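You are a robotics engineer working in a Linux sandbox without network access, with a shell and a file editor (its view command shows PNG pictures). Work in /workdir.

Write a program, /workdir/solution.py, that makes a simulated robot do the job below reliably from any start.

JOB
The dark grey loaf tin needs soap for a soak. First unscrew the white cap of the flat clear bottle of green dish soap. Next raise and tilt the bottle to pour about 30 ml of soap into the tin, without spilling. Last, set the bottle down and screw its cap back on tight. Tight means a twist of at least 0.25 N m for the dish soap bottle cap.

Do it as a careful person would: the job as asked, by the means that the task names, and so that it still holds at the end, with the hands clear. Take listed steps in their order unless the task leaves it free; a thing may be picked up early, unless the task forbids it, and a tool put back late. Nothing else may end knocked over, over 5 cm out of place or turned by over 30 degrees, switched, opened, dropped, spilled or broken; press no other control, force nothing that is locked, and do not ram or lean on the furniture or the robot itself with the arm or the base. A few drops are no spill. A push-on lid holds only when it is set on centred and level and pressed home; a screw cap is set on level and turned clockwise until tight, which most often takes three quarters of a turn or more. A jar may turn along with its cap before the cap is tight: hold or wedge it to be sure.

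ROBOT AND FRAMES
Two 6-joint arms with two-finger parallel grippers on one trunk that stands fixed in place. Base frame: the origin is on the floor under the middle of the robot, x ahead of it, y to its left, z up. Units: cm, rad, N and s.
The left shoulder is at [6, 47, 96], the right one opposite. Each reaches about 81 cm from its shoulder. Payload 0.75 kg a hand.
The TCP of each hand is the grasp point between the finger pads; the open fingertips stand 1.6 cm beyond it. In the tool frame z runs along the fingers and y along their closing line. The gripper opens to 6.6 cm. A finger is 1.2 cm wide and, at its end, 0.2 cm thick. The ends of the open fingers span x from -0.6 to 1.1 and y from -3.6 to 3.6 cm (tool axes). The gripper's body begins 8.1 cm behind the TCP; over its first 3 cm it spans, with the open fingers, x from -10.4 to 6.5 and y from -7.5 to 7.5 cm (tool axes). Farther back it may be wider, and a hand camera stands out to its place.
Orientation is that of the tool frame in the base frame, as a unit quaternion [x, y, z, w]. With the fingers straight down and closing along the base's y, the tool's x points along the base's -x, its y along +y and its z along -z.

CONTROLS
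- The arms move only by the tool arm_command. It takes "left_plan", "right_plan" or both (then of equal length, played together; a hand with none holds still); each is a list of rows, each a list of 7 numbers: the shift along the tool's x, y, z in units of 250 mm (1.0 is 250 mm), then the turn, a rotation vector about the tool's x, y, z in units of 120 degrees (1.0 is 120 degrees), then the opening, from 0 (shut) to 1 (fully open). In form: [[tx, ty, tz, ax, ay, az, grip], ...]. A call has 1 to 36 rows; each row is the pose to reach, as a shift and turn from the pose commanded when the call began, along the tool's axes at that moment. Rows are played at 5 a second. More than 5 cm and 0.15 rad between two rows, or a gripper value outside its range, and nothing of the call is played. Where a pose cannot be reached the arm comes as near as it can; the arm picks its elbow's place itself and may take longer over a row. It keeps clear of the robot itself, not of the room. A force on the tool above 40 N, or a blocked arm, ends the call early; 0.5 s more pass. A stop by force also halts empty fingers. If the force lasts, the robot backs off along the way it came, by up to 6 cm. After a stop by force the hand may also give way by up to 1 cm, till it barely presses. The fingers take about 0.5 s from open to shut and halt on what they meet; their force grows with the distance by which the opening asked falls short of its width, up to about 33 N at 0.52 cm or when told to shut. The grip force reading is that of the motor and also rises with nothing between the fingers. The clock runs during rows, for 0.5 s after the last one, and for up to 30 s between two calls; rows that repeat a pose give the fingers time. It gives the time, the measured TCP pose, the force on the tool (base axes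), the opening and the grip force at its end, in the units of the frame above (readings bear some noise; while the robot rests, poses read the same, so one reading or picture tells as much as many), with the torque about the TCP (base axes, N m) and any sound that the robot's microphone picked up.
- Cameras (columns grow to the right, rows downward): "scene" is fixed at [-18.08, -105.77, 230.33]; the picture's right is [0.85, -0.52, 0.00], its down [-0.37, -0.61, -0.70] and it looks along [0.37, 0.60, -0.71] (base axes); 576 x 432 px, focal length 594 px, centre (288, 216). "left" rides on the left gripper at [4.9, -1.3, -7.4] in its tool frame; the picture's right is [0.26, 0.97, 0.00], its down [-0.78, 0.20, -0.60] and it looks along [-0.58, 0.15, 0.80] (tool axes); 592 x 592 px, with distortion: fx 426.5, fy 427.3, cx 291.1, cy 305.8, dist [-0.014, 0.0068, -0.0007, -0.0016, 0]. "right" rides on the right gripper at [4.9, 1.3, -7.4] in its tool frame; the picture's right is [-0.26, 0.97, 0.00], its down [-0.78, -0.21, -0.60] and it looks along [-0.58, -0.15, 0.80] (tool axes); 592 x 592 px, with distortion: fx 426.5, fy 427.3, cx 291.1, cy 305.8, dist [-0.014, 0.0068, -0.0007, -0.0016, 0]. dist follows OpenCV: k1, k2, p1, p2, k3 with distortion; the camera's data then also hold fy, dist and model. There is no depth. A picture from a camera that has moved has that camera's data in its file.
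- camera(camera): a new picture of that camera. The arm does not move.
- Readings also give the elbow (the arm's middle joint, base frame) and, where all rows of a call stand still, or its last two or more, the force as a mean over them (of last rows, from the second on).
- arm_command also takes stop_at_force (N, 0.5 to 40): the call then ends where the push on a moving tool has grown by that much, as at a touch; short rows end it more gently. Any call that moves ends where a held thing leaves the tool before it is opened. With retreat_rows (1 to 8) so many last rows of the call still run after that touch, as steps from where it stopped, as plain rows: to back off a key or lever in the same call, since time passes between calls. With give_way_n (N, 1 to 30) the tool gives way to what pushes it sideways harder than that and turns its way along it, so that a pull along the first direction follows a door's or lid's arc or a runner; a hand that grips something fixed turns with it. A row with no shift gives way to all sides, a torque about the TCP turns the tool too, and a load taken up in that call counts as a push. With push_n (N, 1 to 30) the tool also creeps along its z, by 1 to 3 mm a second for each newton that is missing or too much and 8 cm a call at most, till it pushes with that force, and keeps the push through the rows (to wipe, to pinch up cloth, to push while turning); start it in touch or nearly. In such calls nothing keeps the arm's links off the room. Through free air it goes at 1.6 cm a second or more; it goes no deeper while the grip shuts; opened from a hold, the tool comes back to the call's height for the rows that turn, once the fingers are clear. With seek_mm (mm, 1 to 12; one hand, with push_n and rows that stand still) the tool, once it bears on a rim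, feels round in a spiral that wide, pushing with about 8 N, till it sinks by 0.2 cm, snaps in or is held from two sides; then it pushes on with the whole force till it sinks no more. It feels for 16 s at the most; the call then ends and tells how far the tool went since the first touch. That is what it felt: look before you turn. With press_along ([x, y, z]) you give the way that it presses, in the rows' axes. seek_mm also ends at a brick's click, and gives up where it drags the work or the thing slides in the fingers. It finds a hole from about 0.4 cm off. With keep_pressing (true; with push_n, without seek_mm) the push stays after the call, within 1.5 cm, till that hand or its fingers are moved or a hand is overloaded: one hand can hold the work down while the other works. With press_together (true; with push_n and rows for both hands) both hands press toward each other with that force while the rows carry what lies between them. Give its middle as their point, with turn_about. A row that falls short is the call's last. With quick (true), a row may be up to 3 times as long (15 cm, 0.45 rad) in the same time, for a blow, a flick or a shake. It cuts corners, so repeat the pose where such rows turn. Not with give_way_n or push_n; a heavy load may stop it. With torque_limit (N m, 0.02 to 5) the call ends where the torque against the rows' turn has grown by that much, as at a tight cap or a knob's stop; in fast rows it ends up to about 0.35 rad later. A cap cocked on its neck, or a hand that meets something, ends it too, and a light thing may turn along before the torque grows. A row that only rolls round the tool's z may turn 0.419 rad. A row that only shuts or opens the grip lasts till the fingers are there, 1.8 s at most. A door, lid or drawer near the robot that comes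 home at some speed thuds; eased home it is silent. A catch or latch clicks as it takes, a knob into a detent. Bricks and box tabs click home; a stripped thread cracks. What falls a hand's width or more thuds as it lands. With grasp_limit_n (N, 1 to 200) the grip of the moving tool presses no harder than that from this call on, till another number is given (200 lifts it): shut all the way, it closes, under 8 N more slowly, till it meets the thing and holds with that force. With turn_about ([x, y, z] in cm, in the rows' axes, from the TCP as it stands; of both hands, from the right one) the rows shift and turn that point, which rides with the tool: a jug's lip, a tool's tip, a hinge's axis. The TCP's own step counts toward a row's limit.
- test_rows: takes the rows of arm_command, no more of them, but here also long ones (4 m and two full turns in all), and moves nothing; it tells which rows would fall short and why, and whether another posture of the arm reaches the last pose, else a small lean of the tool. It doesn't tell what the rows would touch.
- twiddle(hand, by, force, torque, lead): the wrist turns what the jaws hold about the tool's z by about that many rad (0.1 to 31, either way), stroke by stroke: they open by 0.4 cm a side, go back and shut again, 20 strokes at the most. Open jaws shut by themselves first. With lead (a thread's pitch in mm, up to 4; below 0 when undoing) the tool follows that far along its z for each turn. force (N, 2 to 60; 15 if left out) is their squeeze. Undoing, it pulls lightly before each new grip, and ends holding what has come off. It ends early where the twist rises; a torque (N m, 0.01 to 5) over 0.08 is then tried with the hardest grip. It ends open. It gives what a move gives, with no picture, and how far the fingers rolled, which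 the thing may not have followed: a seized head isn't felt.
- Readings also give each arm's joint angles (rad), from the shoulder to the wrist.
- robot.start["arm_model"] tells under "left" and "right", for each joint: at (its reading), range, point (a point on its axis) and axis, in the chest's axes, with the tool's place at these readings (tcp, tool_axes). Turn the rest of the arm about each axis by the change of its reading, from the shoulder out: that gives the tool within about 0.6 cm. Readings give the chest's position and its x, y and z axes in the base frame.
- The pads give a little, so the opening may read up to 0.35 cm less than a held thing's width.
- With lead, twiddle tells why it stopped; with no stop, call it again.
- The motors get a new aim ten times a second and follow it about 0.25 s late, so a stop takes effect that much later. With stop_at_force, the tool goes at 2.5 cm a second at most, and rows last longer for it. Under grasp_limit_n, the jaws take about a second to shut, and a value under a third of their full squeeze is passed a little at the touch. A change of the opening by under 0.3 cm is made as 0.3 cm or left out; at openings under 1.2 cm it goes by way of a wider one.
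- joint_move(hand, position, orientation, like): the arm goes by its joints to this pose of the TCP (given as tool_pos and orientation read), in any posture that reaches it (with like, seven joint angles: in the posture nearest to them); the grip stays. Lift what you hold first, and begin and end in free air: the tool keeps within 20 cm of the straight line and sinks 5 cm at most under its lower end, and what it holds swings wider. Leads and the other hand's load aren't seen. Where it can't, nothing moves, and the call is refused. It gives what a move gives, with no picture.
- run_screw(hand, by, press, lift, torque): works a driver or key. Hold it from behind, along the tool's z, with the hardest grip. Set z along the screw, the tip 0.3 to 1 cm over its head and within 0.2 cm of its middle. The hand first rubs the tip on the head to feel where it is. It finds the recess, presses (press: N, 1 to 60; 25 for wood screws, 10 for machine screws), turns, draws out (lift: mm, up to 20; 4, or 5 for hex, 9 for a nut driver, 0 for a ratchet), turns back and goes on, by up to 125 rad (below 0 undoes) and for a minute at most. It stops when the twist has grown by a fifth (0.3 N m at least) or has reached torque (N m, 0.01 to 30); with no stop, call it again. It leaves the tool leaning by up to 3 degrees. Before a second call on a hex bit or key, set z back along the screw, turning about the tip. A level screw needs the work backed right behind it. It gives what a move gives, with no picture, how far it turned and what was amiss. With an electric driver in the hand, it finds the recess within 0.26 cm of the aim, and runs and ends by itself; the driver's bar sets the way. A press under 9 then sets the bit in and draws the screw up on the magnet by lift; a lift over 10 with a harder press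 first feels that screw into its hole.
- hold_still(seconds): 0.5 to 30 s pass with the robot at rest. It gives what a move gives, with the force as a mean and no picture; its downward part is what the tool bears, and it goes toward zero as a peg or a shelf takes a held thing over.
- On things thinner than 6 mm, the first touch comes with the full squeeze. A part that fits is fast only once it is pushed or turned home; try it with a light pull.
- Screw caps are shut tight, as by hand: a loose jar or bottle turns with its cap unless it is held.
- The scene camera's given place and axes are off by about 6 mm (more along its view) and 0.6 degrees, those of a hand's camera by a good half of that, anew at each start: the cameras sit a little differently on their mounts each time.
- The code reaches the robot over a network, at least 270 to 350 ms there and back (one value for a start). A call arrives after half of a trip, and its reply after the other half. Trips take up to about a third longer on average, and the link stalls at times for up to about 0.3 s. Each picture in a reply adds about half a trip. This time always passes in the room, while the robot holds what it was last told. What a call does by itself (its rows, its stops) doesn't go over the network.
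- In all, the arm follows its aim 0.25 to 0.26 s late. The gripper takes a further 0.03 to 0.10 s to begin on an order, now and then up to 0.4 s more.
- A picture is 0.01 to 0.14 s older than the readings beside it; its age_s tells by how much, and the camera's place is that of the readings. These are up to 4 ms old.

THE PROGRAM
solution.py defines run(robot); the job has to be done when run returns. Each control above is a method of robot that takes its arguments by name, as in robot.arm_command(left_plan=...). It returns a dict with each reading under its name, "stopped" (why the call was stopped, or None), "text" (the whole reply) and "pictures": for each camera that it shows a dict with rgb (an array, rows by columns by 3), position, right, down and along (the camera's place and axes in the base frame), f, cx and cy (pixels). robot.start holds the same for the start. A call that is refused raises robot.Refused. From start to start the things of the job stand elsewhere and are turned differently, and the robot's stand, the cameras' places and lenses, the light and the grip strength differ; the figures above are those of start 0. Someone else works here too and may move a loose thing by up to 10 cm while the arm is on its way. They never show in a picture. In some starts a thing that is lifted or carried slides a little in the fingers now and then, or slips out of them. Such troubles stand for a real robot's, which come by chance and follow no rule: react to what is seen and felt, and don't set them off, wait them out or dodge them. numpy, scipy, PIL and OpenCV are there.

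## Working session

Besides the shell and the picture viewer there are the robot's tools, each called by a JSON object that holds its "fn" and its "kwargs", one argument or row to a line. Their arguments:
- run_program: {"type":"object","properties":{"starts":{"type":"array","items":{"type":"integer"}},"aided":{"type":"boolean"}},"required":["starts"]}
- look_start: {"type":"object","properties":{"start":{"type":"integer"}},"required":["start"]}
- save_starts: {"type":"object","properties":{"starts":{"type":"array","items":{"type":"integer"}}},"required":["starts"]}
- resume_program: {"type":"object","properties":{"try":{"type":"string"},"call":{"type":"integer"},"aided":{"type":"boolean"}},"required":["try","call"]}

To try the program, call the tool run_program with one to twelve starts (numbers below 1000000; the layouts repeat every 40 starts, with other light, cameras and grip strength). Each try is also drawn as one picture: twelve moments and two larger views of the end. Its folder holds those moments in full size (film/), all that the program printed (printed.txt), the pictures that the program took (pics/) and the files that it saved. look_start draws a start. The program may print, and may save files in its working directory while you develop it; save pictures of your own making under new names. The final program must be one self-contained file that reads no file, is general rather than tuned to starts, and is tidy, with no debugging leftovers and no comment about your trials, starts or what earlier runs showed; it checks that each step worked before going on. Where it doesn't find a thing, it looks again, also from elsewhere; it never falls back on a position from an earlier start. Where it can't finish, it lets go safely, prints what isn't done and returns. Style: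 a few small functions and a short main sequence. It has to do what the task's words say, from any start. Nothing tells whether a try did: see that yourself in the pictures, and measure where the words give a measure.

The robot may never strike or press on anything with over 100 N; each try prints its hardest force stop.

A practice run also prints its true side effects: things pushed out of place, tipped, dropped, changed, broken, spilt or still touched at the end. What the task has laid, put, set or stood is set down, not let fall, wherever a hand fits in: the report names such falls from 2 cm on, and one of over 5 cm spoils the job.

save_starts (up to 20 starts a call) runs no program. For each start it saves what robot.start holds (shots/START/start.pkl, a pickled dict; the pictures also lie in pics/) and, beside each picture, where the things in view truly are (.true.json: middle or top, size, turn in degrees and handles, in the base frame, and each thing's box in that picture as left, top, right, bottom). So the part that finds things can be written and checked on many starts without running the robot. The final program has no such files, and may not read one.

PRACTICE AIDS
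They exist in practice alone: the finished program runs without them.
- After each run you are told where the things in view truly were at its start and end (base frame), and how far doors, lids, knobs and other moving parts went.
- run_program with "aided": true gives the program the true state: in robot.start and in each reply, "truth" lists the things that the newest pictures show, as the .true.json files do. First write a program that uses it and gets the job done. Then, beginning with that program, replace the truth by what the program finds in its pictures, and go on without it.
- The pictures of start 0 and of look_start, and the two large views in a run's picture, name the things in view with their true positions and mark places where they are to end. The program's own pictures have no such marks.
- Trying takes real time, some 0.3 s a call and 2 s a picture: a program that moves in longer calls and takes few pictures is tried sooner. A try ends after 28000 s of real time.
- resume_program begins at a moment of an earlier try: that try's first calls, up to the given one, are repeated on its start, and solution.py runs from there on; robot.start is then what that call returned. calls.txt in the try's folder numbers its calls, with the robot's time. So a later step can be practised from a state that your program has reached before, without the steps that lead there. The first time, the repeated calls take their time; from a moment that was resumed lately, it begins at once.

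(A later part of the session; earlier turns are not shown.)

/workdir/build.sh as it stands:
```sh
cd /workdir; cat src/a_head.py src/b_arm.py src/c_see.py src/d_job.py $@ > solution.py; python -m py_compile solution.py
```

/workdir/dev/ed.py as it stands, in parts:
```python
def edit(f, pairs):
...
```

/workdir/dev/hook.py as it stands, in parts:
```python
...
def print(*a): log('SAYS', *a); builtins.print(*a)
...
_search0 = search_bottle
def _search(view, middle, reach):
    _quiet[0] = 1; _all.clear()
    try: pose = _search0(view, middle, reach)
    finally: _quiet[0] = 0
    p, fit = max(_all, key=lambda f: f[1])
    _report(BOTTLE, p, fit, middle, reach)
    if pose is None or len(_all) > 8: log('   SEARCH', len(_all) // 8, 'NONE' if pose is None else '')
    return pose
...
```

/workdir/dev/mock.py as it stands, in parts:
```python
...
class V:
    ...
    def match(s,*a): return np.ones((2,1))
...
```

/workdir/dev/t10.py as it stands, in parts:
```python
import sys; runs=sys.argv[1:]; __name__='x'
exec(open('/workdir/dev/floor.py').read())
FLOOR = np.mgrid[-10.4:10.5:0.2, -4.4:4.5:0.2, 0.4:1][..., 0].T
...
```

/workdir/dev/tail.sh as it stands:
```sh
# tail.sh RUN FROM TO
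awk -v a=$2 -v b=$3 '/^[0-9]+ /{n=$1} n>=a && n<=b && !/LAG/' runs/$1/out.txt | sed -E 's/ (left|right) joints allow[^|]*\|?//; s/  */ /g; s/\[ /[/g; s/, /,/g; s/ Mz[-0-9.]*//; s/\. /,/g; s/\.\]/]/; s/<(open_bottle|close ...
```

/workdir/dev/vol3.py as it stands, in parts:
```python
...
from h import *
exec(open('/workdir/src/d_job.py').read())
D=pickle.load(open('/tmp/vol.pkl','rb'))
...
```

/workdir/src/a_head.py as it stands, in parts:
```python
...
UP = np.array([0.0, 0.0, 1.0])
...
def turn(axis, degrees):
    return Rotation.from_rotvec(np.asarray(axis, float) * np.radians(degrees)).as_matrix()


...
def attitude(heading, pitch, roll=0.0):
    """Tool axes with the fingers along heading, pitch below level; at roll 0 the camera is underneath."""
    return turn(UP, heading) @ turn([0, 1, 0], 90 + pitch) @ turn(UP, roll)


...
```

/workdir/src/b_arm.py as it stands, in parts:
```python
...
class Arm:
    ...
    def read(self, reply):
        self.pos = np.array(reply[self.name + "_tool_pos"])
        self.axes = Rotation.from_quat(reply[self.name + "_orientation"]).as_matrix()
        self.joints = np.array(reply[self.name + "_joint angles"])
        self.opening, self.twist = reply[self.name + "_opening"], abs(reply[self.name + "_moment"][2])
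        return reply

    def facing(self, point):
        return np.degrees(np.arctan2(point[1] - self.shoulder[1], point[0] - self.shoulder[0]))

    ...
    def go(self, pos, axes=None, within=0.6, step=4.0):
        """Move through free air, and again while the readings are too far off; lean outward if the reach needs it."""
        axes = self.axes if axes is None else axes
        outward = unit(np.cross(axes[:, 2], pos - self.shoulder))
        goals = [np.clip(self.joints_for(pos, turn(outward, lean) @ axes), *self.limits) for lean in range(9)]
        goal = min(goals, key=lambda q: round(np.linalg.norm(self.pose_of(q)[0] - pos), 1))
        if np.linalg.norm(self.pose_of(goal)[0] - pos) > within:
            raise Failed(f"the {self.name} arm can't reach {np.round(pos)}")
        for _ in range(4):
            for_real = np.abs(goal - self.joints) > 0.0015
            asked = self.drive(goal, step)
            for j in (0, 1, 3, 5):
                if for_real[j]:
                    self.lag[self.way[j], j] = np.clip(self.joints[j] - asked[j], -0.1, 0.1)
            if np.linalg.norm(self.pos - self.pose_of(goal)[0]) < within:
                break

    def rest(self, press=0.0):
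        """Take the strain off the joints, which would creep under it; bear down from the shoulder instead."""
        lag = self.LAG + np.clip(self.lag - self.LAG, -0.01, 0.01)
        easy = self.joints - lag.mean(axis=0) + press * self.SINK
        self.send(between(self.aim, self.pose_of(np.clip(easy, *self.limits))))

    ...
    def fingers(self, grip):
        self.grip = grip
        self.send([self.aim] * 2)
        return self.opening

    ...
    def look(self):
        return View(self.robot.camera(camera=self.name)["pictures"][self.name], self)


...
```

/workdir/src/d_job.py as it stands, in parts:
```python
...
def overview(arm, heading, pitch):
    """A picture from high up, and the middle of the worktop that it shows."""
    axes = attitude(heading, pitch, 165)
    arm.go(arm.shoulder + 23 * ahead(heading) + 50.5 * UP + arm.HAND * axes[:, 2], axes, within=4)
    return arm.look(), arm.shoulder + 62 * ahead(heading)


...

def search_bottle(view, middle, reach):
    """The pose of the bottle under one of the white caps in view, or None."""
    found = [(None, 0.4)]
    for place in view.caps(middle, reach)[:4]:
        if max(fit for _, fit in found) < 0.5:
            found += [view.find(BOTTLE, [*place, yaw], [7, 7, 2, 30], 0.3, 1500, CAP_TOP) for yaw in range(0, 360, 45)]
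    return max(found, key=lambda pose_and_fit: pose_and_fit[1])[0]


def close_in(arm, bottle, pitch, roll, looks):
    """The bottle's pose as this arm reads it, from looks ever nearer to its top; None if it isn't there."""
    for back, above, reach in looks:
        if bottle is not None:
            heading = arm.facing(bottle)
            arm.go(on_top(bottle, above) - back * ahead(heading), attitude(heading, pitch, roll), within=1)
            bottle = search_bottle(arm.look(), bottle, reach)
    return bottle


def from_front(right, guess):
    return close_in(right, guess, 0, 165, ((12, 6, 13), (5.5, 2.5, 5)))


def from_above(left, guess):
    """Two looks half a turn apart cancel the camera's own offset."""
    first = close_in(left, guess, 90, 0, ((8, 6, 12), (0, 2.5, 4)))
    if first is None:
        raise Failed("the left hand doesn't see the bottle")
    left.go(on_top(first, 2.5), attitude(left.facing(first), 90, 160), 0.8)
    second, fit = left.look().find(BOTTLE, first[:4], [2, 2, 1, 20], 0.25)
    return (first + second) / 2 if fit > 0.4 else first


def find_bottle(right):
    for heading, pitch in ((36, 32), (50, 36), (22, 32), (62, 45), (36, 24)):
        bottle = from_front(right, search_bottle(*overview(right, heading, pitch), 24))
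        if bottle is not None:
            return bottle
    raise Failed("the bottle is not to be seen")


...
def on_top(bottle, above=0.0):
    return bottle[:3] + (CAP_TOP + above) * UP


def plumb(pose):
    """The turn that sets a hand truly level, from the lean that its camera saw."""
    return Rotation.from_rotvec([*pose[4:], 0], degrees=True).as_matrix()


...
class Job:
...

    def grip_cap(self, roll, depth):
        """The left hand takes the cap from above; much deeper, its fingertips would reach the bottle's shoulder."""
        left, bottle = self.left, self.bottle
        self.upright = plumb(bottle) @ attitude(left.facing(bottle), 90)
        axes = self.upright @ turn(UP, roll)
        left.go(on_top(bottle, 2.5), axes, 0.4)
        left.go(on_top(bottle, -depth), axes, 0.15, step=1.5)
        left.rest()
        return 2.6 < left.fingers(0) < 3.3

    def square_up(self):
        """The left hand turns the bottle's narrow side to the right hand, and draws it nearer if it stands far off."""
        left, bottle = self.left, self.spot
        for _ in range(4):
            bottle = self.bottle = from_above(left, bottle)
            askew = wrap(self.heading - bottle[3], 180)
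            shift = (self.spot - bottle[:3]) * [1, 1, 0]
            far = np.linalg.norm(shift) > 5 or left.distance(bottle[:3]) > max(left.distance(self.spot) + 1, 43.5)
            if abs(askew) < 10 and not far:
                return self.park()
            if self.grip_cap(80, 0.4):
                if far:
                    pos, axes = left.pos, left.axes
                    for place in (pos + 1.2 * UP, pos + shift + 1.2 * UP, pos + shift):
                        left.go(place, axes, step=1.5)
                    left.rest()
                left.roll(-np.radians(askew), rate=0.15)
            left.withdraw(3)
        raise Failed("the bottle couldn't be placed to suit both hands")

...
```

View /tmp/v.png

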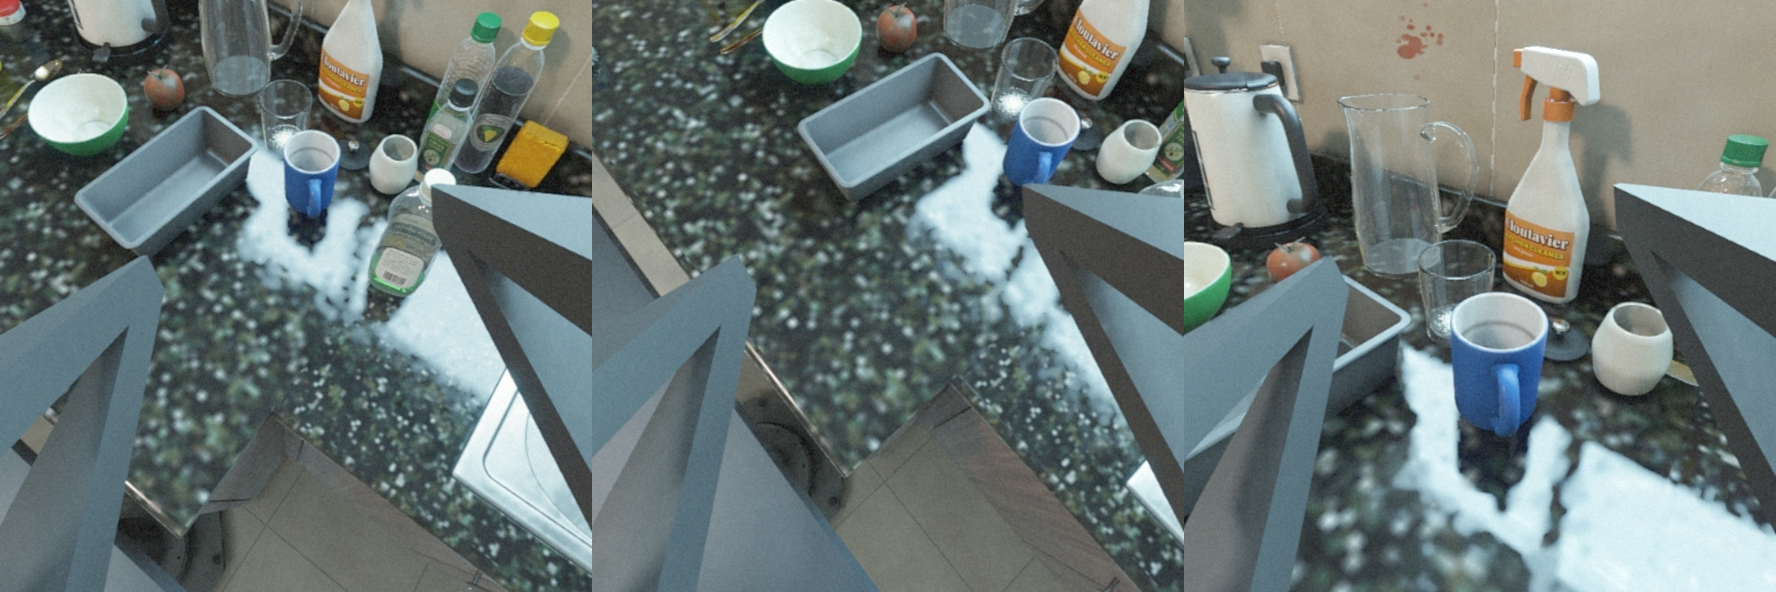

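```bash
cd /workdir && cat > /tmp/e.py <<'EOF'
import sys; sys.path.insert(0,'/workdir/dev')
from ed import edit
edit('src/b_arm.py', [("""                    self.lag[self.way[j], j] = np.clip(self.joints[j] - asked[j], -0.1, 0.1)
""", """                    self.lag[self.way[j], j] = np.clip(self.joints[j] - asked[j], -0.1, 0.1)
            if abs(self.joints[5]) > 1:              # a bent wrist twists the forearm, whichever way it came
                self.lag[:, 4] = np.clip(self.joints[4] - asked[4], -0.02, 0.02)
""")])
edit('src/d_job.py', [
("def search_bottle(view, middle, reach):", "def search_bottle(view, middle, reach, least):"),
("in view, or None.\"\"\"\n    found = [(None, 0.4)]", "in view; None if nothing fits better than least.\"\"\"\n    found = [(None, least)]"),
("in found) < 0.5:", "in found) < least + 0.06:"),
("def close_in(arm, bottle, pitch, roll, looks):", "def close_in(arm, bottle, pitch, roll, least, looks):"),
("search_bottle(arm.look(), bottle, reach)", "search_bottle(arm.look(), bottle, reach, least)"),
("close_in(right, guess, 0, 165, (", "close_in(right, guess, 0, 165, 0.52, ("),
("close_in(left, guess, 90, 0, (", "close_in(left, guess, 90, 0, 0.38, ("),
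("search_bottle(*overview(right, heading, pitch), 24))", "search_bottle(*overview(right, heading, pitch), 24, 0.48))"),
("return (first + second) / 2 if fit > 0.4 else first", "return (first + second) / 2 if fit > 0.36 else first"),
(("    def grip_cap(", "    def square_up("), '''    def grip_cap(self, roll, depth):
        """The left hand takes the cap from above with the middle of its pads, as their edges may catch on it."""
        left, bottle = self.left, self.bottle
        self.upright = plumb(bottle) @ attitude(left.facing(bottle), 90)
        axes = self.upright @ turn(UP, roll)
        left.go(on_top(bottle, 2.5), axes, 0.3)
        left.go(on_top(bottle, -depth) - 0.15 * axes[:, 0], axes, 0.15, step=1.5)
        left.rest()
        return 2.6 < left.fingers(0) < 3.3

'''),
])
edit('dev/hook.py', [("def _search(view, middle, reach):", "def _search(view, middle, reach, *a):"), ("_search0(view, middle, reach)", "_search0(view, middle, reach, *a)")])
EOF
python /tmp/e.py; grep -E "left the tool" runs/0{18,19,20,24,25,26,27,42}_*/out.txt | awk '{print $1,$3,$4}' | sed 's/runs.//; s/.out.txt//' ; ls runs | grep -E "^0(18|19|20|24|25|26|27|42)" | wc -l; grep -h "cap is lost" runs/0{18,19,20,24,25,26,27,42}_*/out.txt
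```

```text
019_start37: (Slipped if
020_start31:215 l go<seat_cap<close_bottle
020_start31:SAYS job is
024_start16:120 l roll<unscrew<open_bottle
024_start16:148 l roll<unscrew<open_bottle
025_start14:180 l go<seat_cap<close_bottle
025_start8:173 l go<park<set_down<close_bottle
042_start84:22 r glide<fetch<open_bottle
042_start84:48 r glide<fetch<open_bottle
88
```

```bash
cd /workdir && cat > dev/slide.py <<'EOF'
import sys,re,glob,numpy as np
def parse(l):
    g=lambda p:np.array([float(x) for x in re.search(p,l).group(1).replace(',',' ').split()])
    return dict(n=int(l.split()[0]),pos=g(r' \[(.*?)\] o'),C=g(r'C\[(.*?)\]'),t=g(r'C\[.*?t(\d+)')[0],o=g(r' o([\d.]+)')[0],tag=l.split()[3])
for pat in sys.argv[1:]:
  for d in sorted(glob.glob(f'runs/{pat}')):
    P=[parse(x) for x in open(d+'/out.txt').read().split('\n') if re.match(r'\d+ \d+s l',x) and 'C[' in x]
    U=[p for p in P if p['tag'].startswith('go<unscrew')]; S=[p for p in P if 'over_neck' in p['tag']]; B=[p for p in P if p['tag'].startswith('go<seat_cap')]
    if U and S:
        a,b=U[-1],S[0]; f=lambda p:f"{np.round(p['C']-p['pos'],1)} t{p['t']:.0f} o{p['o']}".replace('  ',' ')
        dd=b['C'][2]-b['pos'][2]-a['C'][2]+a['pos'][2]
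        print(d[5:],f"dz{dd:.1f}",*( [f(a),f(b),f(B[-1]) if B else ''] if abs(dd)>.35 or b['t']>8 or b['o']<2.7 else []),end=' ; ')
EOF
python dev/slide.py "020_*" "024_*" "025_*" "026_*" "027_*" "042_*" | sed 's/_start/_/g'
```

```text
020_0 dz0.1 ; 020_13 dz0.0 ; 020_17 dz0.0 ; 020_18 dz0.0 ; 020_2 dz-0.0 ; 020_25 dz0.0 ; 020_30 dz-0.3 ; 020_37 dz-0.3 ; 020_39 dz-0.7 [-0.2 -0.4 -1.3] t2 o2.94 [-0.1 -0.4 -1.9] t0 o2.93 [-0.2 -0.4 -1.8] t1 o2.93 ; 020_9 dz-0.0 ; 024_10 dz0.0 ; 024_17 dz-0.4 [ 0. -0.1 -0.8] t1 o2.91 [-0. -0. -1.2] t3 o2.85 [ 0. -0.1 -1.2] t3 o2.85 ; 024_24 dz0.0 ; 024_31 dz-0.2 ; 024_37 dz-0.4 [-0.4 -0.5 -0.3] t3 o2.88 [-0.5 -0.5 -0.7] t2 o2.88 [-0.5 -0.4 -0.7] t2 o2.88 ; 024_38 dz-0.3 ; 025_1 dz-0.0 ; 025_20 dz-0.1 ; 025_27 dz0.1 ; 025_33 dz-0.1 ; 025_38 dz-0.0 ; 025_5 dz-0.0 ; 026_14 dz0.1 ; 026_16 dz0.0 ; 026_18 dz-0.0 ; 026_22 dz0.1 ; 026_31 dz-0.0 ; 026_35 dz0.0 ; 026_39 dz0.1 ; 026_4 dz-0.0 ; 026_8 dz-0.4 [ 0.1 0.4 -0.4] t1 o2.88 [ 0.1 0.5 -0.8] t2 o2.86 [ 0.  0.5 -0.8] t2 o2.86 ; 027_43 dz0.0 ; 027_46 dz0.1 ; 027_47 dz0.0 ; 027_49 dz-0.0 ; 027_51 dz-0.1 ; 027_52 dz-0.2 ; 027_55 dz0.0 ; 027_56 dz0.2 ; 027_57 dz-0.0 ; 027_70 dz-0.0 ; 027_77 dz0.0 ; 027_79 dz-0.2 ; 042_100 dz-0.0 ; 042_80 dz0.0 ; 042_81 dz-0.2 ; 042_82 dz-0.0 ; 042_84 dz0.0 ; 042_85 dz0.0 ; 042_88 dz-0.1 ; 042_90 dz0.0 ; 042_94 dz0.1 ; 042_98 dz-0.0 ; 042_99 dz-0.1 ; 
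```

```bash
cd /workdir && for a in "025_start8 173" "025_start14 180" "020_start31 215"; do set -- $a; echo "== $1"; grep -E "^[0-9]+ [0-9]+s l" runs/$1/out.txt | awk -v n=$2 '$1<=n+1' | sed -n '/unscrew/,$p' | grep -v grip_cap | grep -v from_above | sed -E 's/ q\[[^]]*\]//; s/F\[[^]]*\] Mz[^ ]*//; s/B\[[^]]*\] y[^ ]* t[0-9]*//; s/<(open_bottle|close_bottle|pour)//; s/  */ /g' | cut -c1-130 | tail -14; done; sh dev/tail.sh 042_start84 19 23 | cut -c1-170;  sh dev/tail.sh 042_start84 46 49 | cut -c1-170
```

```text
== 025_start8
90 248s l roll<unscrew [ 31.33 20.1 112.48] o5.31 C[31.1, 19.7, 111.0] y-131 t1 
91 250s l fingers<unscrew [ 31.04 19.71 112.54] o2.92 C[31.1, 19.9, 111.0] y-132 t1 
92 253s l roll<unscrew [ 30.99 19.73 112.79] o2.92 C[31.1, 19.9, 111.3] y35 t2 
93 256s l roll<unscrew [ 31.08 19.81 112.86] o2.92 C[31.2, 19.9, 111.3] y-170 t2 
94 258s l go<unscrew [ 31.25 19.68 114.01] o2.92 C[31.4, 19.8, 112.5] y-170 t1 
95 259s l fingers<unscrew [ 31.24 19.68 114.02] o2.92 C[31.4, 19.8, 112.5] y-170 t1 
97 262s l go<unscrew [ 31.24 19.65 116.21] o2.92 C[31.4, 19.8, 114.7] y-170 t2 
98 270s l go<park<unscrew [ 26.51 47.19 120.28] o2.92 C[26.6, 47.1, 118.4] y78 t3 
107 292s l go<watch_tin<aim_mouth [ 43.65 27.67 123.29] o2.9 C[44.2, 27.0, 121.4] y64 t29 
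108 294s l rest<watch_tin<aim_mouth [ 43.61 27.68 123.36] o2.9 C[44.2, 27.0, 121.5] y64 t29 
113 300s l go<watch_tin<aim_mouth [ 43.73 28.32 123.18] o2.9 C[44.2, 27.7, 121.3] y64 t27 
114 301s l rest<watch_tin<aim_mouth [ 43.75 28.42 123.2 ] o2.9 C[44.3, 27.8, 121.3] y64 t26 
173 383s l go<park<set_down [ 27.18 47.02 120.01] o0.0 C[31.2, 56.2, 91.3] y57 t5 stopped in row 12 (left hand): the held thing le
174 385s l go<park<set_down<give_up [ 27.17 47.02 120.02] o0.0 C[31.1, 56.1, 90.9] y57 t0 
== 025_start14
93 257s l fingers<unscrew [ 34.98 21.34 112.26] o2.94 C[35.0, 20.9, 111.0] y42 t1 
94 260s l roll<unscrew [ 35.02 21.27 112.58] o2.94 C[34.6, 21.1, 111.3] y-151 t2 
95 263s l roll<unscrew [ 35.06 21.47 112.77] o2.94 C[35.0, 21.0, 111.5] y2 t1 
96 264s l go<unscrew [ 35.15 21.44 113.85] o2.94 C[35.1, 21.0, 112.6] y2 t2 
97 266s l fingers<unscrew [ 35.16 21.43 113.87] o2.94 C[35.1, 21.0, 112.6] y2 t2 
99 268s l go<unscrew [ 35.33 21.32 115.91] o2.94 C[35.3, 20.9, 114.6] y2 t2 
100 276s l go<park<unscrew [ 26.53 47.01 120.26] o2.94 C[26.4, 46.9, 119.0] y-117 t4 
109 300s l go<watch_tin<aim_mouth [ 44.11 26.61 123.55] o2.94 C[44.0, 25.9, 122.7] y-123 t28 
110 301s l rest<watch_tin<aim_mouth [ 44.14 26.6 123.67] o2.94 C[44.1, 25.9, 122.8] y-123 t29 
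114 306s l go<watch_tin<aim_mouth [ 43.75 25.93 122.16] o2.94 C[43.7, 25.3, 121.3] y-124 t28 
115 307s l rest<watch_tin<aim_mouth [ 43.71 25.95 122.14] o2.94 C[43.6, 25.3, 121.2] y-124 t28 
165 371s l go<park<set_down [ 26.7 46.9 120.34] o2.94 C[26.6, 46.8, 118.8] y-119 t5 
180 407s l go<seat_cap [ 29.03 27.95 118.81] o0.0 C[5.5, 33.2, 84.2] y82 t0 stopped in row 32 (left hand): the held thing left the
181 415s l go<park<let_go<give_up [ 26.94 47.12 120. ] o0.0 C[5.5, 33.2, 84.2] y82 t0 
== 020_start31
97 269s l fingers<unscrew [ 29.6 22.48 114.33] o2.92 C[30.2, 22.9, 112.6] y12 t1 
99 272s l go<unscrew [ 29.57 22.59 116.47] o2.92 C[30.2, 23.0, 114.8] y13 t2 
100 280s l go<park<unscrew [ 26.72 47.29 120.32] o2.92 C[26.8, 47.6, 118.5] y-101 t5 
108 301s l go<watch<check_mouth<aim_mouth [ 45.04 22.01 125.51] o2.92 C[46.0, 20.6, 123.3] y-110 t48 
109 302s l rest<watch<check_mouth<aim_mouth [ 45.11 21.98 125.48] o2.92 C[46.0, 20.6, 123.3] y-110 t48 
111 306s l go<watch<aim_mouth [ 43.44 23.66 122.79] o2.92 C[44.1, 23.0, 120.6] y-96 t24 
112 307s l rest<watch<aim_mouth [ 43.38 23.63 123.04] o2.92 C[44.0, 23.0, 120.9] y-96 t24 
116 313s l go<watch<check_mouth<aim_mouth [ 45.43 21.29 125.05] o2.92 C[46.3, 19.9, 122.9] y-109 t48 
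117 314s l rest<watch<check_mouth<aim_mouth [ 45.43 21.36 124.95] o2.92 C[46.3, 20.0, 122.8] y-109 t48 
119 318s l go<watch<aim_mouth [ 43.45 23.74 123.21] o2.89 C[44.2, 23.0, 120.7] y-95 t26 
120 319s l rest<watch<aim_mouth [ 43.46 23.74 123.14] o2.89 C[44.2, 22.9, 120.6] y-95 t26 
206 406s l go<park<set_down [ 26.9 47.11 120.39] o2.89 C[27.1, 47.5, 118.2] y-101 t9 
215 434s l go<seat_cap [ 24.96 30.55 119.36] o0.0 C[50.7, 34.9, 91.5] y64 t90 stopped in row 29 (left hand): the held thing left t
216 441s l go<park<let_go<give_up [ 26.96 47.16 119.86] o0.0 C[55.7, 44.7, 91.5] y-101 t90 
19 61s r go<fetch [69.24 -19.82 111.59] o2.89 F[17,8,-2] B[68.9,-17.7,100.7] y-29 t1 C[68.9,-17.8,110.8] y-29 t1 
20 62s r go<fetch [69.1 -19.91 111.86] o2.89 F[22,8,-2] B[68.9,-17.7,101.0] y-29 t1 C[68.8,-17.9,111.1] y-29 t1 
21 63s r go<fetch [69.05 -19.97 112.58] o2.89 F[2,-1,-10] B[68.9,-17.7,101.7] y-29 t1 C[68.7,-17.9,111.8] y-29 t2 
22 66s r glide<fetch [60.26 -17.67 113.31] o0.0 F[-4,-1,-1] B[62.0,-15.5,100.7] y-22 t0 C[62.0,-15.5,110.8] y-22 t0 stopped in row 7 (right hand): the held thing left the
SAYS Beginning again: the right hand lost what it held
23 74s l go<park<let_go [29.99 44.73 122,] o6.59 F[12,-4,13] B[62.0,-15.5,100.7] y-22 t0 C[62.0,-15.5,110.8] y-22 t0 
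46 143s r go<fetch [62.46 -17.43 112.34] o2.86 F[5,2,-8] B[62.0,-15.4,102.3] y-23 t1 C[61.9,-15.4,112.4] y-23 t1 
47 145s r glide<fetch [54.52 -15.61 112.73] o2.86 F[16,10,-3] B[54.0,-13.6,102.6] y-16 t1 C[53.8,-13.6,112.7] y-16 t1 
48 148s r glide<fetch [46.84 -13.61 113.21] o0.0 F[2,1,-0] B[50.4,-12.2,100.7] y-13 t0 C[50.4,-12.2,110.8] y-13 t0 stopped in row 7 (right hand): the held thing left the 
SAYS Beginning again: the right hand lost what it held
49 155s l go<park<let_go [30.05 44.62 121.55] o6.59 F[12,-2,12] B[50.4,-12.2,100.7] y-13 t0 C[50.4,-12.2,110.8] y-13 t0 
```

```bash
cd /workdir && sh build.sh dev/hook.py && python dev/mock.py 1 0 2>&1 | tail -12 | cut -c1-200; cp -r src src_v7
```

```text
Traceback (most recent call last):
  File "/workdir/dev/mock.py", line 90, in <module>
    run(types.SimpleNamespace(start=st,Refused=KeyError,hold_still=lambda **k:0))
    ~~~^^^^^^^^^^^^^^^^^^^^^^^^^^^^^^^^^^^^^^^^^^^^^^^^^^^^^^^^^^^^^^^^^^^^^^^^^^
  File "<string>", line 499, in run
  File "<string>", line 291, in open_bottle
  File "<string>", line 61, in find_bottle
TypeError: search_bottle() takes 3 positional arguments but 4 were given
```

{"fn": "run_program", "kwargs": {
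  "starts": [101,102,103,104,105,106,107,108,109,111,112,113],
  "aided": true
}}

```text
start 101: the program ran to its end; ended at 457 s after 194 calls; force stops 0; side effects: none; picture: runs/045_start101/film.png
truly, at the start (base frame, cm): dish soap bottle middle [57.3, -4.9, 100.7], turned 105.0 degrees; loaf tin middle [53.0, 24.3, 93.5], turned 86.0 degrees; porridge bowl middle [60.5, 48.5, 93.4], turned -90.0 degrees; dish brush middle [32.0, 85.0, 92.0], turned -90.0 degrees; used fork middle [60.0, 61.0, 91.1], turned -6.0 degrees
truly, at the end (base frame, cm): dish soap bottle middle [32.4, 22.3, 100.7], turned 64.0 degrees; loaf tin middle [53.0, 24.3, 93.5], turned 86.0 degrees; dish soap bottle cap middle [32.4, 22.3, 110.8], turned 119.0 degrees; top drawer middle [47.5, 23.4, 77.4], slid to 0.0 (shut 0.0, open 42.0); porridge bowl middle [60.5, 48.5, 93.4], turned -90.0 degrees; dish brush middle [32.0, 85.0, 92.0], turned -90.0 degrees
truly, parts that move: tap spout turns from 0 (shut) to -70 (open) degrees: 0 at the start, 0 to 0 on the way, 0 at the end; tap lever turns from 0 (shut) to 26 (open) degrees: 0 at the start, 0 to 0 on the way, 0 at the end; tap temperature collar turns from 0 (shut) to 88 (open) degrees: -0 at the start, -0 to -0 on the way, -0 at the end; top drawer slides from 0 (shut) to 420 (open) mm: 0 at the start, 0 to 0 on the way, 0 at the end; spray bottle trigger turns from 0 (shut) to 20 (open) degrees: -0 at the start, -0 to -0 on the way, -0 at the end
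About 30 ml of 30 ml are in the tin; the cap is tight.

start 102: the program ran to its end; ended at 464 s after 202 calls; force stops 0; side effects: none; picture: runs/045_start102/film.png
truly, at the start (base frame, cm): dish soap bottle middle [56.8, -7.8, 100.7], turned -51.0 degrees; loaf tin middle [52.7, 16.1, 93.5], turned -83.0 degrees; porridge bowl middle [60.5, 48.5, 93.4], turned -90.0 degrees; dish brush middle [32.0, 85.0, 92.0], turned -90.0 degrees; used fork middle [60.0, 61.0, 91.1], turned -6.0 degrees
truly, at the end (base frame, cm): dish soap bottle middle [33.3, 20.5, 100.7], turned -112.0 degrees; loaf tin middle [52.7, 16.1, 93.5], turned -83.0 degrees; dish soap bottle cap middle [33.3, 20.5, 110.8], turned -55.0 degrees; top drawer middle [47.5, 23.4, 77.4], slid to 0.0 (shut 0.0, open 42.0); porridge bowl middle [60.5, 48.5, 93.4], turned -90.0 degrees
truly, parts that move: tap spout turns from 0 (shut) to -70 (open) degrees: 0 at the start, 0 to 0 on the way, 0 at the end; tap lever turns from 0 (shut) to 26 (open) degrees: 0 at the start, 0 to 0 on the way, 0 at the end; tap temperature collar turns from 0 (shut) to 88 (open) degrees: -0 at the start, -0 to -0 on the way, -0 at the end; top drawer slides from 0 (shut) to 420 (open) mm: 0 at the start, 0 to 0 on the way, 0 at the end; second drawer slides from 0 (shut) to 420 (open) mm: 0 at the start, 0 to 0 on the way, 0 at the end; spray bottle trigger turns from 0 (shut) to 20 (open) degrees: -0 at the start, -0 to -0 on the way, -0 at the end
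About 28 ml of 30 ml are in the tin; the cap is tight.

start 103: the program ran to its end; ended at 476 s after 214 calls; force stops 0; side effects: none; picture: runs/045_start103/film.png
truly, at the start (base frame, cm): dish soap bottle middle [62.0, -16.0, 100.7], turned 63.0 degrees; loaf tin middle [52.0, 12.0, 93.5], turned -90.0 degrees; dish brush middle [32.0, 70.0, 92.0], turned -90.0 degrees; mug of coffee middle [59.0, 61.5, 94.7], turned -120.0 degrees; porridge bowl middle [60.5, 33.5, 93.4], turned -90.0 degrees; used fork middle [60.0, 46.0, 91.1], turned -6.0 degrees; greasy spoon middle [60.0, 51.0, 90.9], turned 3.0 degrees; dish soap bottle cap middle [62.0, -16.0, 110.8], turned 63.0 degrees
truly, at the end (base frame, cm): dish soap bottle middle [30.9, 19.6, 100.7], turned 75.0 degrees; loaf tin middle [52.0, 12.0, 93.5], turned -90.0 degrees; dish soap bottle cap middle [30.9, 19.6, 110.8], turned 131.0 degrees; top drawer middle [47.5, 8.4, 77.4], slid to 0.0 (shut 0.0, open 42.0); dish brush middle [32.0, 70.0, 92.0], turned -90.0 degrees
truly, parts that move: tap spout turns from 0 (shut) to -70 (open) degrees: 0 at the start, 0 to 0 on the way, 0 at the end; tap lever turns from 0 (shut) to 26 (open) degrees: 0 at the start, 0 to 0 on the way, 0 at the end; tap temperature collar turns from 0 (shut) to 88 (open) degrees: -0 at the start, -0 to -0 on the way, -0 at the end; spray bottle trigger turns from 0 (shut) to 20 (open) degrees: -0 at the start, -0 to -0 on the way, -0 at the end; top drawer slides from 0 (shut) to 420 (open) mm: 0 at the start, 0 to 0 on the way, 0 at the end; kettle switch turns from 0 (shut) to 14 (open) degrees: 0 at the start, 0 to 0 on the way, 0 at the end; kettle lid turns from 0 (shut) to 82 (open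) degrees: -0 at the start, -0 to -0 on the way, -0 at the end
About 29 ml of 30 ml are in the tin; the cap is tight.

start 104: the program ran to its end; ended at 441 s after 198 calls; force stops 0; side effects: none; picture: runs/045_start104/film.png
truly, at the start (base frame, cm): dish soap bottle middle [57.6, -14.1, 100.7], turned 131.0 degrees; loaf tin middle [50.2, 12.9, 93.5], turned 2.0 degrees; dish brush middle [32.0, 70.0, 92.0], turned -90.0 degrees; mug of coffee middle [59.0, 61.5, 94.7], turned -120.0 degrees; porridge bowl middle [60.5, 33.5, 93.4], turned -90.0 degrees; used fork middle [60.0, 46.0, 91.1], turned -6.0 degrees; greasy spoon middle [60.0, 51.0, 90.9], turned 3.0 degrees; dish soap bottle cap middle [57.6, -14.1, 110.8], turned 131.0 degrees
truly, at the end (base frame, cm): dish soap bottle middle [30.8, 16.8, 100.7], turned -107.0 degrees; loaf tin middle [50.2, 12.9, 93.5], turned 2.0 degrees; dish soap bottle cap middle [30.8, 16.8, 110.8], turned -57.0 degrees; dish brush middle [32.0, 70.0, 92.0], turned -90.0 degrees; top drawer middle [47.5, 8.4, 77.4], slid to 0.0 (shut 0.0, open 42.0)
truly, parts that move: tap lever turns from 0 (shut) to 26 (open) degrees: 0 at the start, 0 to 0 on the way, 0 at the end; top drawer slides from 0 (shut) to 420 (open) mm: 0 at the start, 0 to 0 on the way, 0 at the end; spray bottle trigger turns from 0 (shut) to 20 (open) degrees: -0 at the start, -0 to -0 on the way, -0 at the end; kettle switch turns from 0 (shut) to 14 (open) degrees: 0 at the start, 0 to 0 on the way, 0 at the end
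About 26 ml of 30 ml are in the tin; the cap is tight.

start 105: the program ran to its end; ended at 477 s after 214 calls; force stops 0; side effects: none; picture: runs/045_start105/film.png
truly, at the start (base frame, cm): dish soap bottle middle [49.4, -4.8, 100.7], turned -12.0 degrees; loaf tin middle [54.3, 20.1, 93.5], turned 86.0 degrees; porridge bowl middle [60.5, 43.5, 93.4], turned -90.0 degrees; dish brush middle [32.0, 80.0, 92.0], turned -90.0 degrees; used fork middle [60.0, 56.0, 91.1], turned -6.0 degrees; greasy spoon middle [60.0, 61.0, 90.9], turned 3.0 degrees; mug of coffee middle [59.0, 71.5, 94.7], turned -120.0 degrees
truly, at the end (base frame, cm): dish soap bottle middle [31.6, 19.7, 100.7], turned 66.0 degrees; loaf tin middle [54.3, 20.1, 93.5], turned 86.0 degrees; dish soap bottle cap middle [31.6, 19.7, 110.8], turned 114.0 degrees; top drawer middle [47.5, 18.4, 77.4], slid to 0.0 (shut 0.0, open 42.0); dish brush middle [32.0, 80.0, 92.0], turned -90.0 degrees; porridge bowl middle [60.5, 43.5, 93.4], turned -90.0 degrees
truly, parts that move: top drawer slides from 0 (shut) to 420 (open) mm: 0 at the start, 0 to 0 on the way, 0 at the end; spray bottle trigger turns from 0 (shut) to 20 (open) degrees: -0 at the start, -0 to -0 on the way, -0 at the end
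About 29 ml of 30 ml are in the tin; the cap is tight.

start 106: the program ran to its end; ended at 467 s after 207 calls; force stops 0; side effects: none; picture: runs/045_start106/film.png
truly, at the start (base frame, cm): dish soap bottle middle [47.7, -5.6, 100.7], turned 177.0 degrees; loaf tin middle [51.5, 20.3, 93.5], turned -94.0 degrees; porridge bowl middle [60.5, 43.5, 93.4], turned -90.0 degrees; dish brush middle [32.0, 80.0, 92.0], turned -90.0 degrees; used fork middle [60.0, 56.0, 91.1], turned -6.0 degrees; greasy spoon middle [60.0, 61.0, 90.9], turned 3.0 degrees; mug of coffee middle [59.0, 71.5, 94.7], turned -120.0 degrees
truly, at the end (base frame, cm): dish soap bottle middle [31.3, 19.9, 100.7], turned -111.0 degrees; loaf tin middle [51.5, 20.3, 93.5], turned -94.0 degrees; dish soap bottle cap middle [31.3, 19.9, 110.8], turned -52.0 degrees; porridge bowl middle [60.5, 43.5, 93.4], turned -90.0 degrees
truly, parts that move: top drawer slides from 0 (shut) to 420 (open) mm: 0 at the start, 0 to 0 on the way, 0 at the end; spray bottle trigger turns from 0 (shut) to 20 (open) degrees: -0 at the start, -0 to -0 on the way, -0 at the end
About 28 ml of 30 ml are in the tin; the cap is tight.

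start 107: the program ran to its end; ended at 475 s after 213 calls; force stops 0; side effects: none; picture: runs/045_start107/film.png
truly, at the start (base frame, cm): dish soap bottle middle [53.3, -6.1, 100.7], turned -120.0 degrees; loaf tin middle [52.0, 20.0, 93.5], turned -68.0 degrees; porridge bowl middle [60.5, 43.5, 93.4], turned -90.0 degrees; dish brush middle [32.0, 80.0, 92.0], turned -90.0 degrees; used fork middle [60.0, 56.0, 91.1], turned -6.0 degrees; greasy spoon middle [60.0, 61.0, 90.9], turned 3.0 degrees; mug of coffee middle [59.0, 71.5, 94.7], turned -120.0 degrees
truly, at the end (base frame, cm): dish soap bottle middle [33.1, 20.7, 100.7], turned -115.0 degrees; loaf tin middle [52.0, 20.0, 93.5], turned -68.0 degrees; dish soap bottle cap middle [33.1, 20.7, 110.8], turned -61.0 degrees; top drawer middle [47.5, 18.4, 77.4], slid to 0.0 (shut 0.0, open 42.0); porridge bowl middle [60.5, 43.5, 93.4], turned -90.0 degrees
truly, parts that move: tap lever turns from 0 (shut) to 26 (open) degrees: 0 at the start, 0 to 0 on the way, 0 at the end; top drawer slides from 0 (shut) to 420 (open) mm: 0 at the start, 0 to 0 on the way, 0 at the end; spray bottle trigger turns from 0 (shut) to 20 (open) degrees: -0 at the start, -0 to -0 on the way, -0 at the end; second drawer slides from 0 (shut) to 420 (open) mm: 0 at the start, 0 to 0 on the way, 0 at the end
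About 34 ml of 30 ml are in the tin; the cap is tight.

start 108: the program ran to its end; ended at 415 s after 188 calls; force stops 0; side effects: none; picture: runs/045_start108/film.png
truly, at the start (base frame, cm): dish soap bottle middle [52.8, -11.5, 100.7], turned -143.0 degrees; loaf tin middle [54.2, 14.1, 93.5], turned -10.0 degrees; dish brush middle [32.0, 70.0, 92.0], turned -90.0 degrees; mug of coffee middle [59.0, 61.5, 94.7], turned -120.0 degrees; porridge bowl middle [60.5, 33.5, 93.4], turned -90.0 degrees; used fork middle [60.0, 46.0, 91.1], turned -6.0 degrees; greasy spoon middle [60.0, 51.0, 90.9], turned 3.0 degrees; dish soap bottle cap middle [52.8, -11.5, 110.8], turned -143.0 degrees
truly, at the end (base frame, cm): dish soap bottle middle [32.0, 19.0, 100.7], turned -115.0 degrees; loaf tin middle [54.2, 14.1, 93.5], turned -10.0 degrees; dish soap bottle cap middle [32.0, 19.0, 110.8], turned -48.0 degrees
truly, parts that move: top drawer slides from 0 (shut) to 420 (open) mm: 0 at the start, 0 to 0 on the way, 0 at the end; spray bottle trigger turns from 0 (shut) to 20 (open) degrees: -0 at the start, -0 to -0 on the way, -0 at the end; kettle lid turns from 0 (shut) to 82 (open) degrees: -0 at the start, -0 to -0 on the way, -0 at the end; kettle switch turns from 0 (shut) to 14 (open) degrees: 0 at the start, 0 to 0 on the way, 0 at the end
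About 27 ml of 30 ml are in the tin; the cap is tight.

start 109: the program ran to its end; ended at 543 s after 239 calls; force stops 0; side effects: none; picture: runs/045_start109/film.png
truly, at the start (base frame, cm): dish soap bottle middle [68.1, -18.2, 100.7], turned 54.0 degrees; loaf tin middle [55.2, 6.8, 93.5], turned 93.0 degrees; dish brush middle [32.0, 70.0, 92.0], turned -90.0 degrees; mug of coffee middle [59.0, 61.5, 94.7], turned -120.0 degrees; porridge bowl middle [60.5, 33.5, 93.4], turned -90.0 degrees; used fork middle [60.0, 46.0, 91.1], turned -6.0 degrees; greasy spoon middle [60.0, 51.0, 90.9], turned 3.0 degrees
truly, at the end (base frame, cm): dish soap bottle middle [34.0, 16.4, 100.7], turned 61.0 degrees; loaf tin middle [55.2, 6.8, 93.5], turned 92.0 degrees; dish soap bottle cap middle [34.0, 16.4, 110.8], turned 129.0 degrees; top drawer middle [47.5, 8.4, 77.4], slid to 0.0 (shut 0.0, open 42.0); used mug middle [71.0, -3.5, 94.7], turned -140.0 degrees
truly, parts that move: tap spout turns from 0 (shut) to -70 (open) degrees: 0 at the start, 0 to 0 on the way, 0 at the end; tap lever turns from 0 (shut) to 26 (open) degrees: 0 at the start, 0 to 0 on the way, 0 at the end; tap temperature collar turns from 0 (shut) to 88 (open) degrees: -0 at the start, -0 to -0 on the way, -0 at the end; top drawer slides from 0 (shut) to 420 (open) mm: 0 at the start, 0 to 0 on the way, 0 at the end; second drawer slides from 0 (shut) to 420 (open) mm: 0 at the start, 0 to 0 on the way, 0 at the end; kettle switch turns from 0 (shut) to 14 (open) degrees: 0 at the start, 0 to 0 on the way, 0 at the end; kettle lid turns from 0 (shut) to 82 (open) degrees: -0 at the start, -0 to -0 on the way, -0 at the end; spray bottle trigger turns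 from 0 (shut) to 20 (open) degrees: -0 at the start, -0 to -0 on the way, -0 at the end
Beginning again: the right hand lost what it held
About 28 ml of 30 ml are in the tin; the cap is tight.

start 111: the program ran to its end; ended at 581 s after 248 calls; force stops 0; side effects: dish soap tipped; picture: runs/045_start111/film.png
truly, at the start (base frame, cm): dish soap bottle middle [56.3, -23.2, 100.7], turned -172.0 degrees; loaf tin middle [50.5, 10.0, 93.5], turned 115.0 degrees; dish brush middle [32.0, 70.0, 92.0], turned -90.0 degrees; dish soap bottle cap middle [56.3, -23.2, 110.8], turned -172.0 degrees; mug of coffee middle [59.0, 61.5, 94.7], turned -120.0 degrees; porridge bowl middle [60.5, 33.5, 93.4], turned -90.0 degrees; used fork middle [60.0, 46.0, 91.1], turned -6.0 degrees; greasy spoon middle [60.0, 51.0, 90.9], turned 3.0 degrees
truly, at the end (base frame, cm): dish soap bottle middle [39.0, 25.5, 92.2], turned 99.0 degrees; loaf tin middle [50.5, 10.0, 93.5], turned 115.0 degrees; dish soap bottle cap middle [49.0, 27.0, 92.1], turned 98.0 degrees; top drawer middle [47.5, 8.4, 77.4], slid to 0.0 (shut 0.0, open 42.0); mug of coffee middle [59.0, 61.5, 94.7], turned -120.0 degrees
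truly, parts that move: tap spout turns from 0 (shut) to -70 (open) degrees: 0 at the start, 0 to 0 on the way, 0 at the end; tap lever turns from 0 (shut) to 26 (open) degrees: 0 at the start, 0 to 0 on the way, 0 at the end; tap temperature collar turns from 0 (shut) to 88 (open) degrees: -0 at the start, -0 to -0 on the way, -0 at the end; top drawer slides from 0 (shut) to 420 (open) mm: 0 at the start, 0 to 0 on the way, 0 at the end; kettle switch turns from 0 (shut) to 14 (open) degrees: 0 at the start, 0 to 0 on the way, 0 at the end; kettle lid turns from 0 (shut) to 82 (open) degrees: -0 at the start, -0 to -0 on the way, -0 at the end; spray bottle trigger turns from 0 (shut) to 20 (open) degrees: -0 at the start, -0 to -0 on the way, -0 at the end
The job is not finished: the left hand doesn't see the bottle
About 31 ml of 30 ml are in the tin; the cap is loose.

start 112: the program ran to its end; ended at 465 s after 213 calls; force stops 0; side effects: none; picture: runs/045_start112/film.png
truly, at the start (base frame, cm): dish soap bottle middle [56.4, -8.0, 100.7], turned -39.0 degrees; loaf tin middle [53.4, 24.5, 93.5], turned 9.0 degrees; porridge bowl middle [60.5, 43.5, 93.4], turned -90.0 degrees; dish brush middle [32.0, 80.0, 92.0], turned -90.0 degrees; used fork middle [60.0, 56.0, 91.1], turned -6.0 degrees; greasy spoon middle [60.0, 61.0, 90.9], turned 3.0 degrees; mug of coffee middle [59.0, 71.5, 94.7], turned -120.0 degrees
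truly, at the end (base frame, cm): dish soap bottle middle [34.0, 18.9, 100.7], turned 60.0 degrees; loaf tin middle [53.4, 24.5, 93.5], turned 9.0 degrees; dish soap bottle cap middle [34.0, 18.9, 110.8], turned 109.0 degrees; top drawer middle [47.5, 18.4, 77.4], slid to 0.0 (shut 0.0, open 42.0); dish brush middle [32.0, 80.0, 92.0], turned -90.0 degrees; porridge bowl middle [60.5, 43.5, 93.4], turned -90.0 degrees; used mug middle [71.0, 6.5, 94.7], turned -140.0 degrees
truly, parts that move: tap lever turns from 0 (shut) to 26 (open) degrees: 0 at the start, 0 to 0 on the way, 0 at the end; tap temperature collar turns from 0 (shut) to 88 (open) degrees: -0 at the start, -0 to -0 on the way, -0 at the end; top drawer slides from 0 (shut) to 420 (open) mm: 0 at the start, 0 to 0 on the way, 0 at the end; second drawer slides from 0 (shut) to 420 (open) mm: 0 at the start, 0 to 0 on the way, 0 at the end; spray bottle trigger turns from 0 (shut) to 20 (open) degrees: -0 at the start, -0 to -0 on the way, -0 at the end
About 29 ml of 30 ml are in the tin; the cap is tight.

start 113: the program ran to its end; ended at 468 s after 206 calls; force stops 0; side effects: none; picture: runs/045_start113/film.png
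truly, at the start (base frame, cm): dish soap bottle middle [55.7, -6.0, 100.7], turned -117.0 degrees; loaf tin middle [55.3, 19.1, 93.5], turned 87.0 degrees; porridge bowl middle [60.5, 43.5, 93.4], turned -90.0 degrees; dish brush middle [32.0, 80.0, 92.0], turned -90.0 degrees; used fork middle [60.0, 56.0, 91.1], turned -6.0 degrees; greasy spoon middle [60.0, 61.0, 90.9], turned 3.0 degrees; mug of coffee middle [59.0, 71.5, 94.7], turned -120.0 degrees
truly, at the end (base frame, cm): dish soap bottle middle [36.8, 20.1, 100.7], turned -115.0 degrees; loaf tin middle [55.3, 19.1, 93.5], turned 87.0 degrees; dish soap bottle cap middle [36.8, 20.1, 110.8], turned -60.0 degrees; top drawer middle [47.5, 18.4, 77.4], slid to 0.0 (shut 0.0, open 42.0); used mug middle [71.0, 6.5, 94.7], turned -140.0 degrees; porridge bowl middle [60.5, 43.5, 93.4], turned -90.0 degrees
truly, parts that move: tap spout turns from 0 (shut) to -70 (open) degrees: 0 at the start, 0 to 0 on the way, 0 at the end; tap lever turns from 0 (shut) to 26 (open) degrees: 0 at the start, 0 to 0 on the way, 0 at the end; top drawer slides from 0 (shut) to 420 (open) mm: 0 at the start, 0 to 0 on the way, 0 at the end; tap temperature collar turns from 0 (shut) to 88 (open) degrees: -0 at the start, -0 to -0 on the way, -0 at the end; second drawer slides from 0 (shut) to 420 (open) mm: 0 at the start, 0 to 0 on the way, 0 at the end; spray bottle trigger turns from 0 (shut) to 20 (open) degrees: -0 at the start, -0 to -0 on the way, -0 at the end
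About 29 ml of 30 ml are in the tin; the cap is tight.
```

```bash
cd /workdir && python dev/sum.py 045; python dev/orbit2.py "045_*"
```

```text
101 457s T.66 B.50 C.71 O.47 stir1 str2 Mz.42,.33 B[32.4,22.3,100.7] y64 t0 C[110.8] y119 t0 | dry7 1,8,10,15,18,23,25,30 at[-5.9 1.4] off[0.5 0.7] shown0.8
102 464s T.67 B.50 C.81 O.42 stir1 str2 Mz.37,.61 B[33.3,20.5,100.7] y-112 t0 C[110.8] y-55 t0 | dry7 5,10,14,18,22,26,28 at[0.3 0.6] off[0.5 0.4] shown0.9
103 476s T.66 B.48 C.78 O.47 stir1 str2 Mz.53,.53 B[30.9,19.6,100.7] y75 t0 C[110.8] y131 t0 | dry10 5,9,15,15,20,22,25,29 at[-0.2 0.6] off[0.1 0.6] shown0.9
104 441s T.76 B.50 C.73 O.44 stir1 str3 Mz.11,.56,.59 B[30.8,16.8,100.7] y-107 t0 C[110.8] y-57 t0 | dry7 5,10,14,18,19,26 at[-0.0 -0.2] off[-0.2 0.1] shown1.0
105 476s T.63 B.50 C.70 O.47 stir1 str2 Mz.49,.59 B[31.6,19.7,100.7] y66 t0 C[110.8] y114 t0 | dry9 1,3,12,11,16,15,22,23,26,29 at[2.1 -0.3] off[-0.3 0.6] shown0.8
106 467s T.75 B.50 C.82 O.42 stir1 str2 Mz.53,.56 B[31.3,19.9,100.7] y-111 t0 C[110.8] y-52 t0 | dry7 1,7,8,12,16,23,28 at[2.4 -2.1] off[0.4 1.6] shown0.9
107 475s T.71 B.52 C.70 O.48 stir1 str3 Mz.32,.4,.42 B[33.1,20.7,100.7] y-115 t0 C[110.8] y-61 t0 | dry8 7,7,13,16,20,24,27,27,34 at[0.8 -0.0] off[0.0 -0.4] shown1.0
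108 415s T.72 B.44 C.80 O.53 stir1 str3 Mz.3,.55,.59 B[32.0,19.0,100.7] y-115 t0 C[110.8] y-48 t0 | dry8 2,8,11,14,18,21,27 at[-0.4 0.5] off[0.7 0.] shown1.0
109 542s T.61 B.46 C.81 O.47 stir1 str2 Mz.44,.53 B[34.0,16.4,100.7] y61 t0 C[110.8] y129 t0 | STOP 21 67s r glide<fetch<open_bottle  7 (right hand): the held thing left the tool; the commanded pose is now the; "Beginning again: the right hand lost what it held"; dry8 3,7,10,14,18,21,26,28 at[-0.3 2.9] off[0.7 2.8] shown0.9
111 581s T.63 B.34 C.72 O.49 stir4 str9 Mz.26,.31,.28 B[39.0,25.5,92.2] y99 t90 C[92.1] y98 t90 | dry8 3,10,10,15,15,20,23,26,28,31 at[-0.7 1.1] off[0.7 -1.2] shown0.9; STOP 209 482s l fingers<tighten<close_bottle  1 (right hand): the held thing left the tool; the commanded pose is now the; tighten False; 4 NONE@PIC38; "The job is not finished: the left hand doesn't see the bottle"
112 465s T.61 B.47 C.76 O.52 stir1 str2 Mz.62,.5 B[34.0,18.9,100.7] y60 t0 C[110.8] y109 t0 | dry8 1,5,8,14,16,20,26,26,29 at[-4.1 -2.2] off[-1.7 -1.3] shown1.0
113 468s T.66 B.45 C.81 O.42 stir3 str2 Mz.47,.47 B[36.8,20.1,100.7] y-115 t0 C[110.8] y-60 t0 | dry8 5,8,13,18,18,24,29 at[1.8 -2.1] off[1.2 1.6] shown0.8
045_start101 sq 0.10/2.91 | un 0.24,0.12>0.25/2.92 | ti -0.05,0.11>0.00/2.92
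045_start102 sq 0.13/2.88 | un 0.09,-0.10>0.10/2.91 | ti -0.04,0.01>0.01/2.91
045_start104 sq 0.08/2.92 | un 0.22,0.09>0.21/2.82 | ti 0.01,0.14>0.02/2.92 | ti 0.07,-0.07>0.05/2.9
045_start105 sq 0.04/2.92 | un 0.17,0.22>0.19/2.92 | ti -0.14,0.00>-0.07/2.92
045_start106 sq 0.05/2.92 | un -0.02,0.02>-0.02/2.92 | ti 0.11,-0.05>0.14/2.92
045_start112 sq 0.04/2.9 | un 0.14,0.16>0.19/2.9 | ti -0.07,0.21>-0.05/2.9
```

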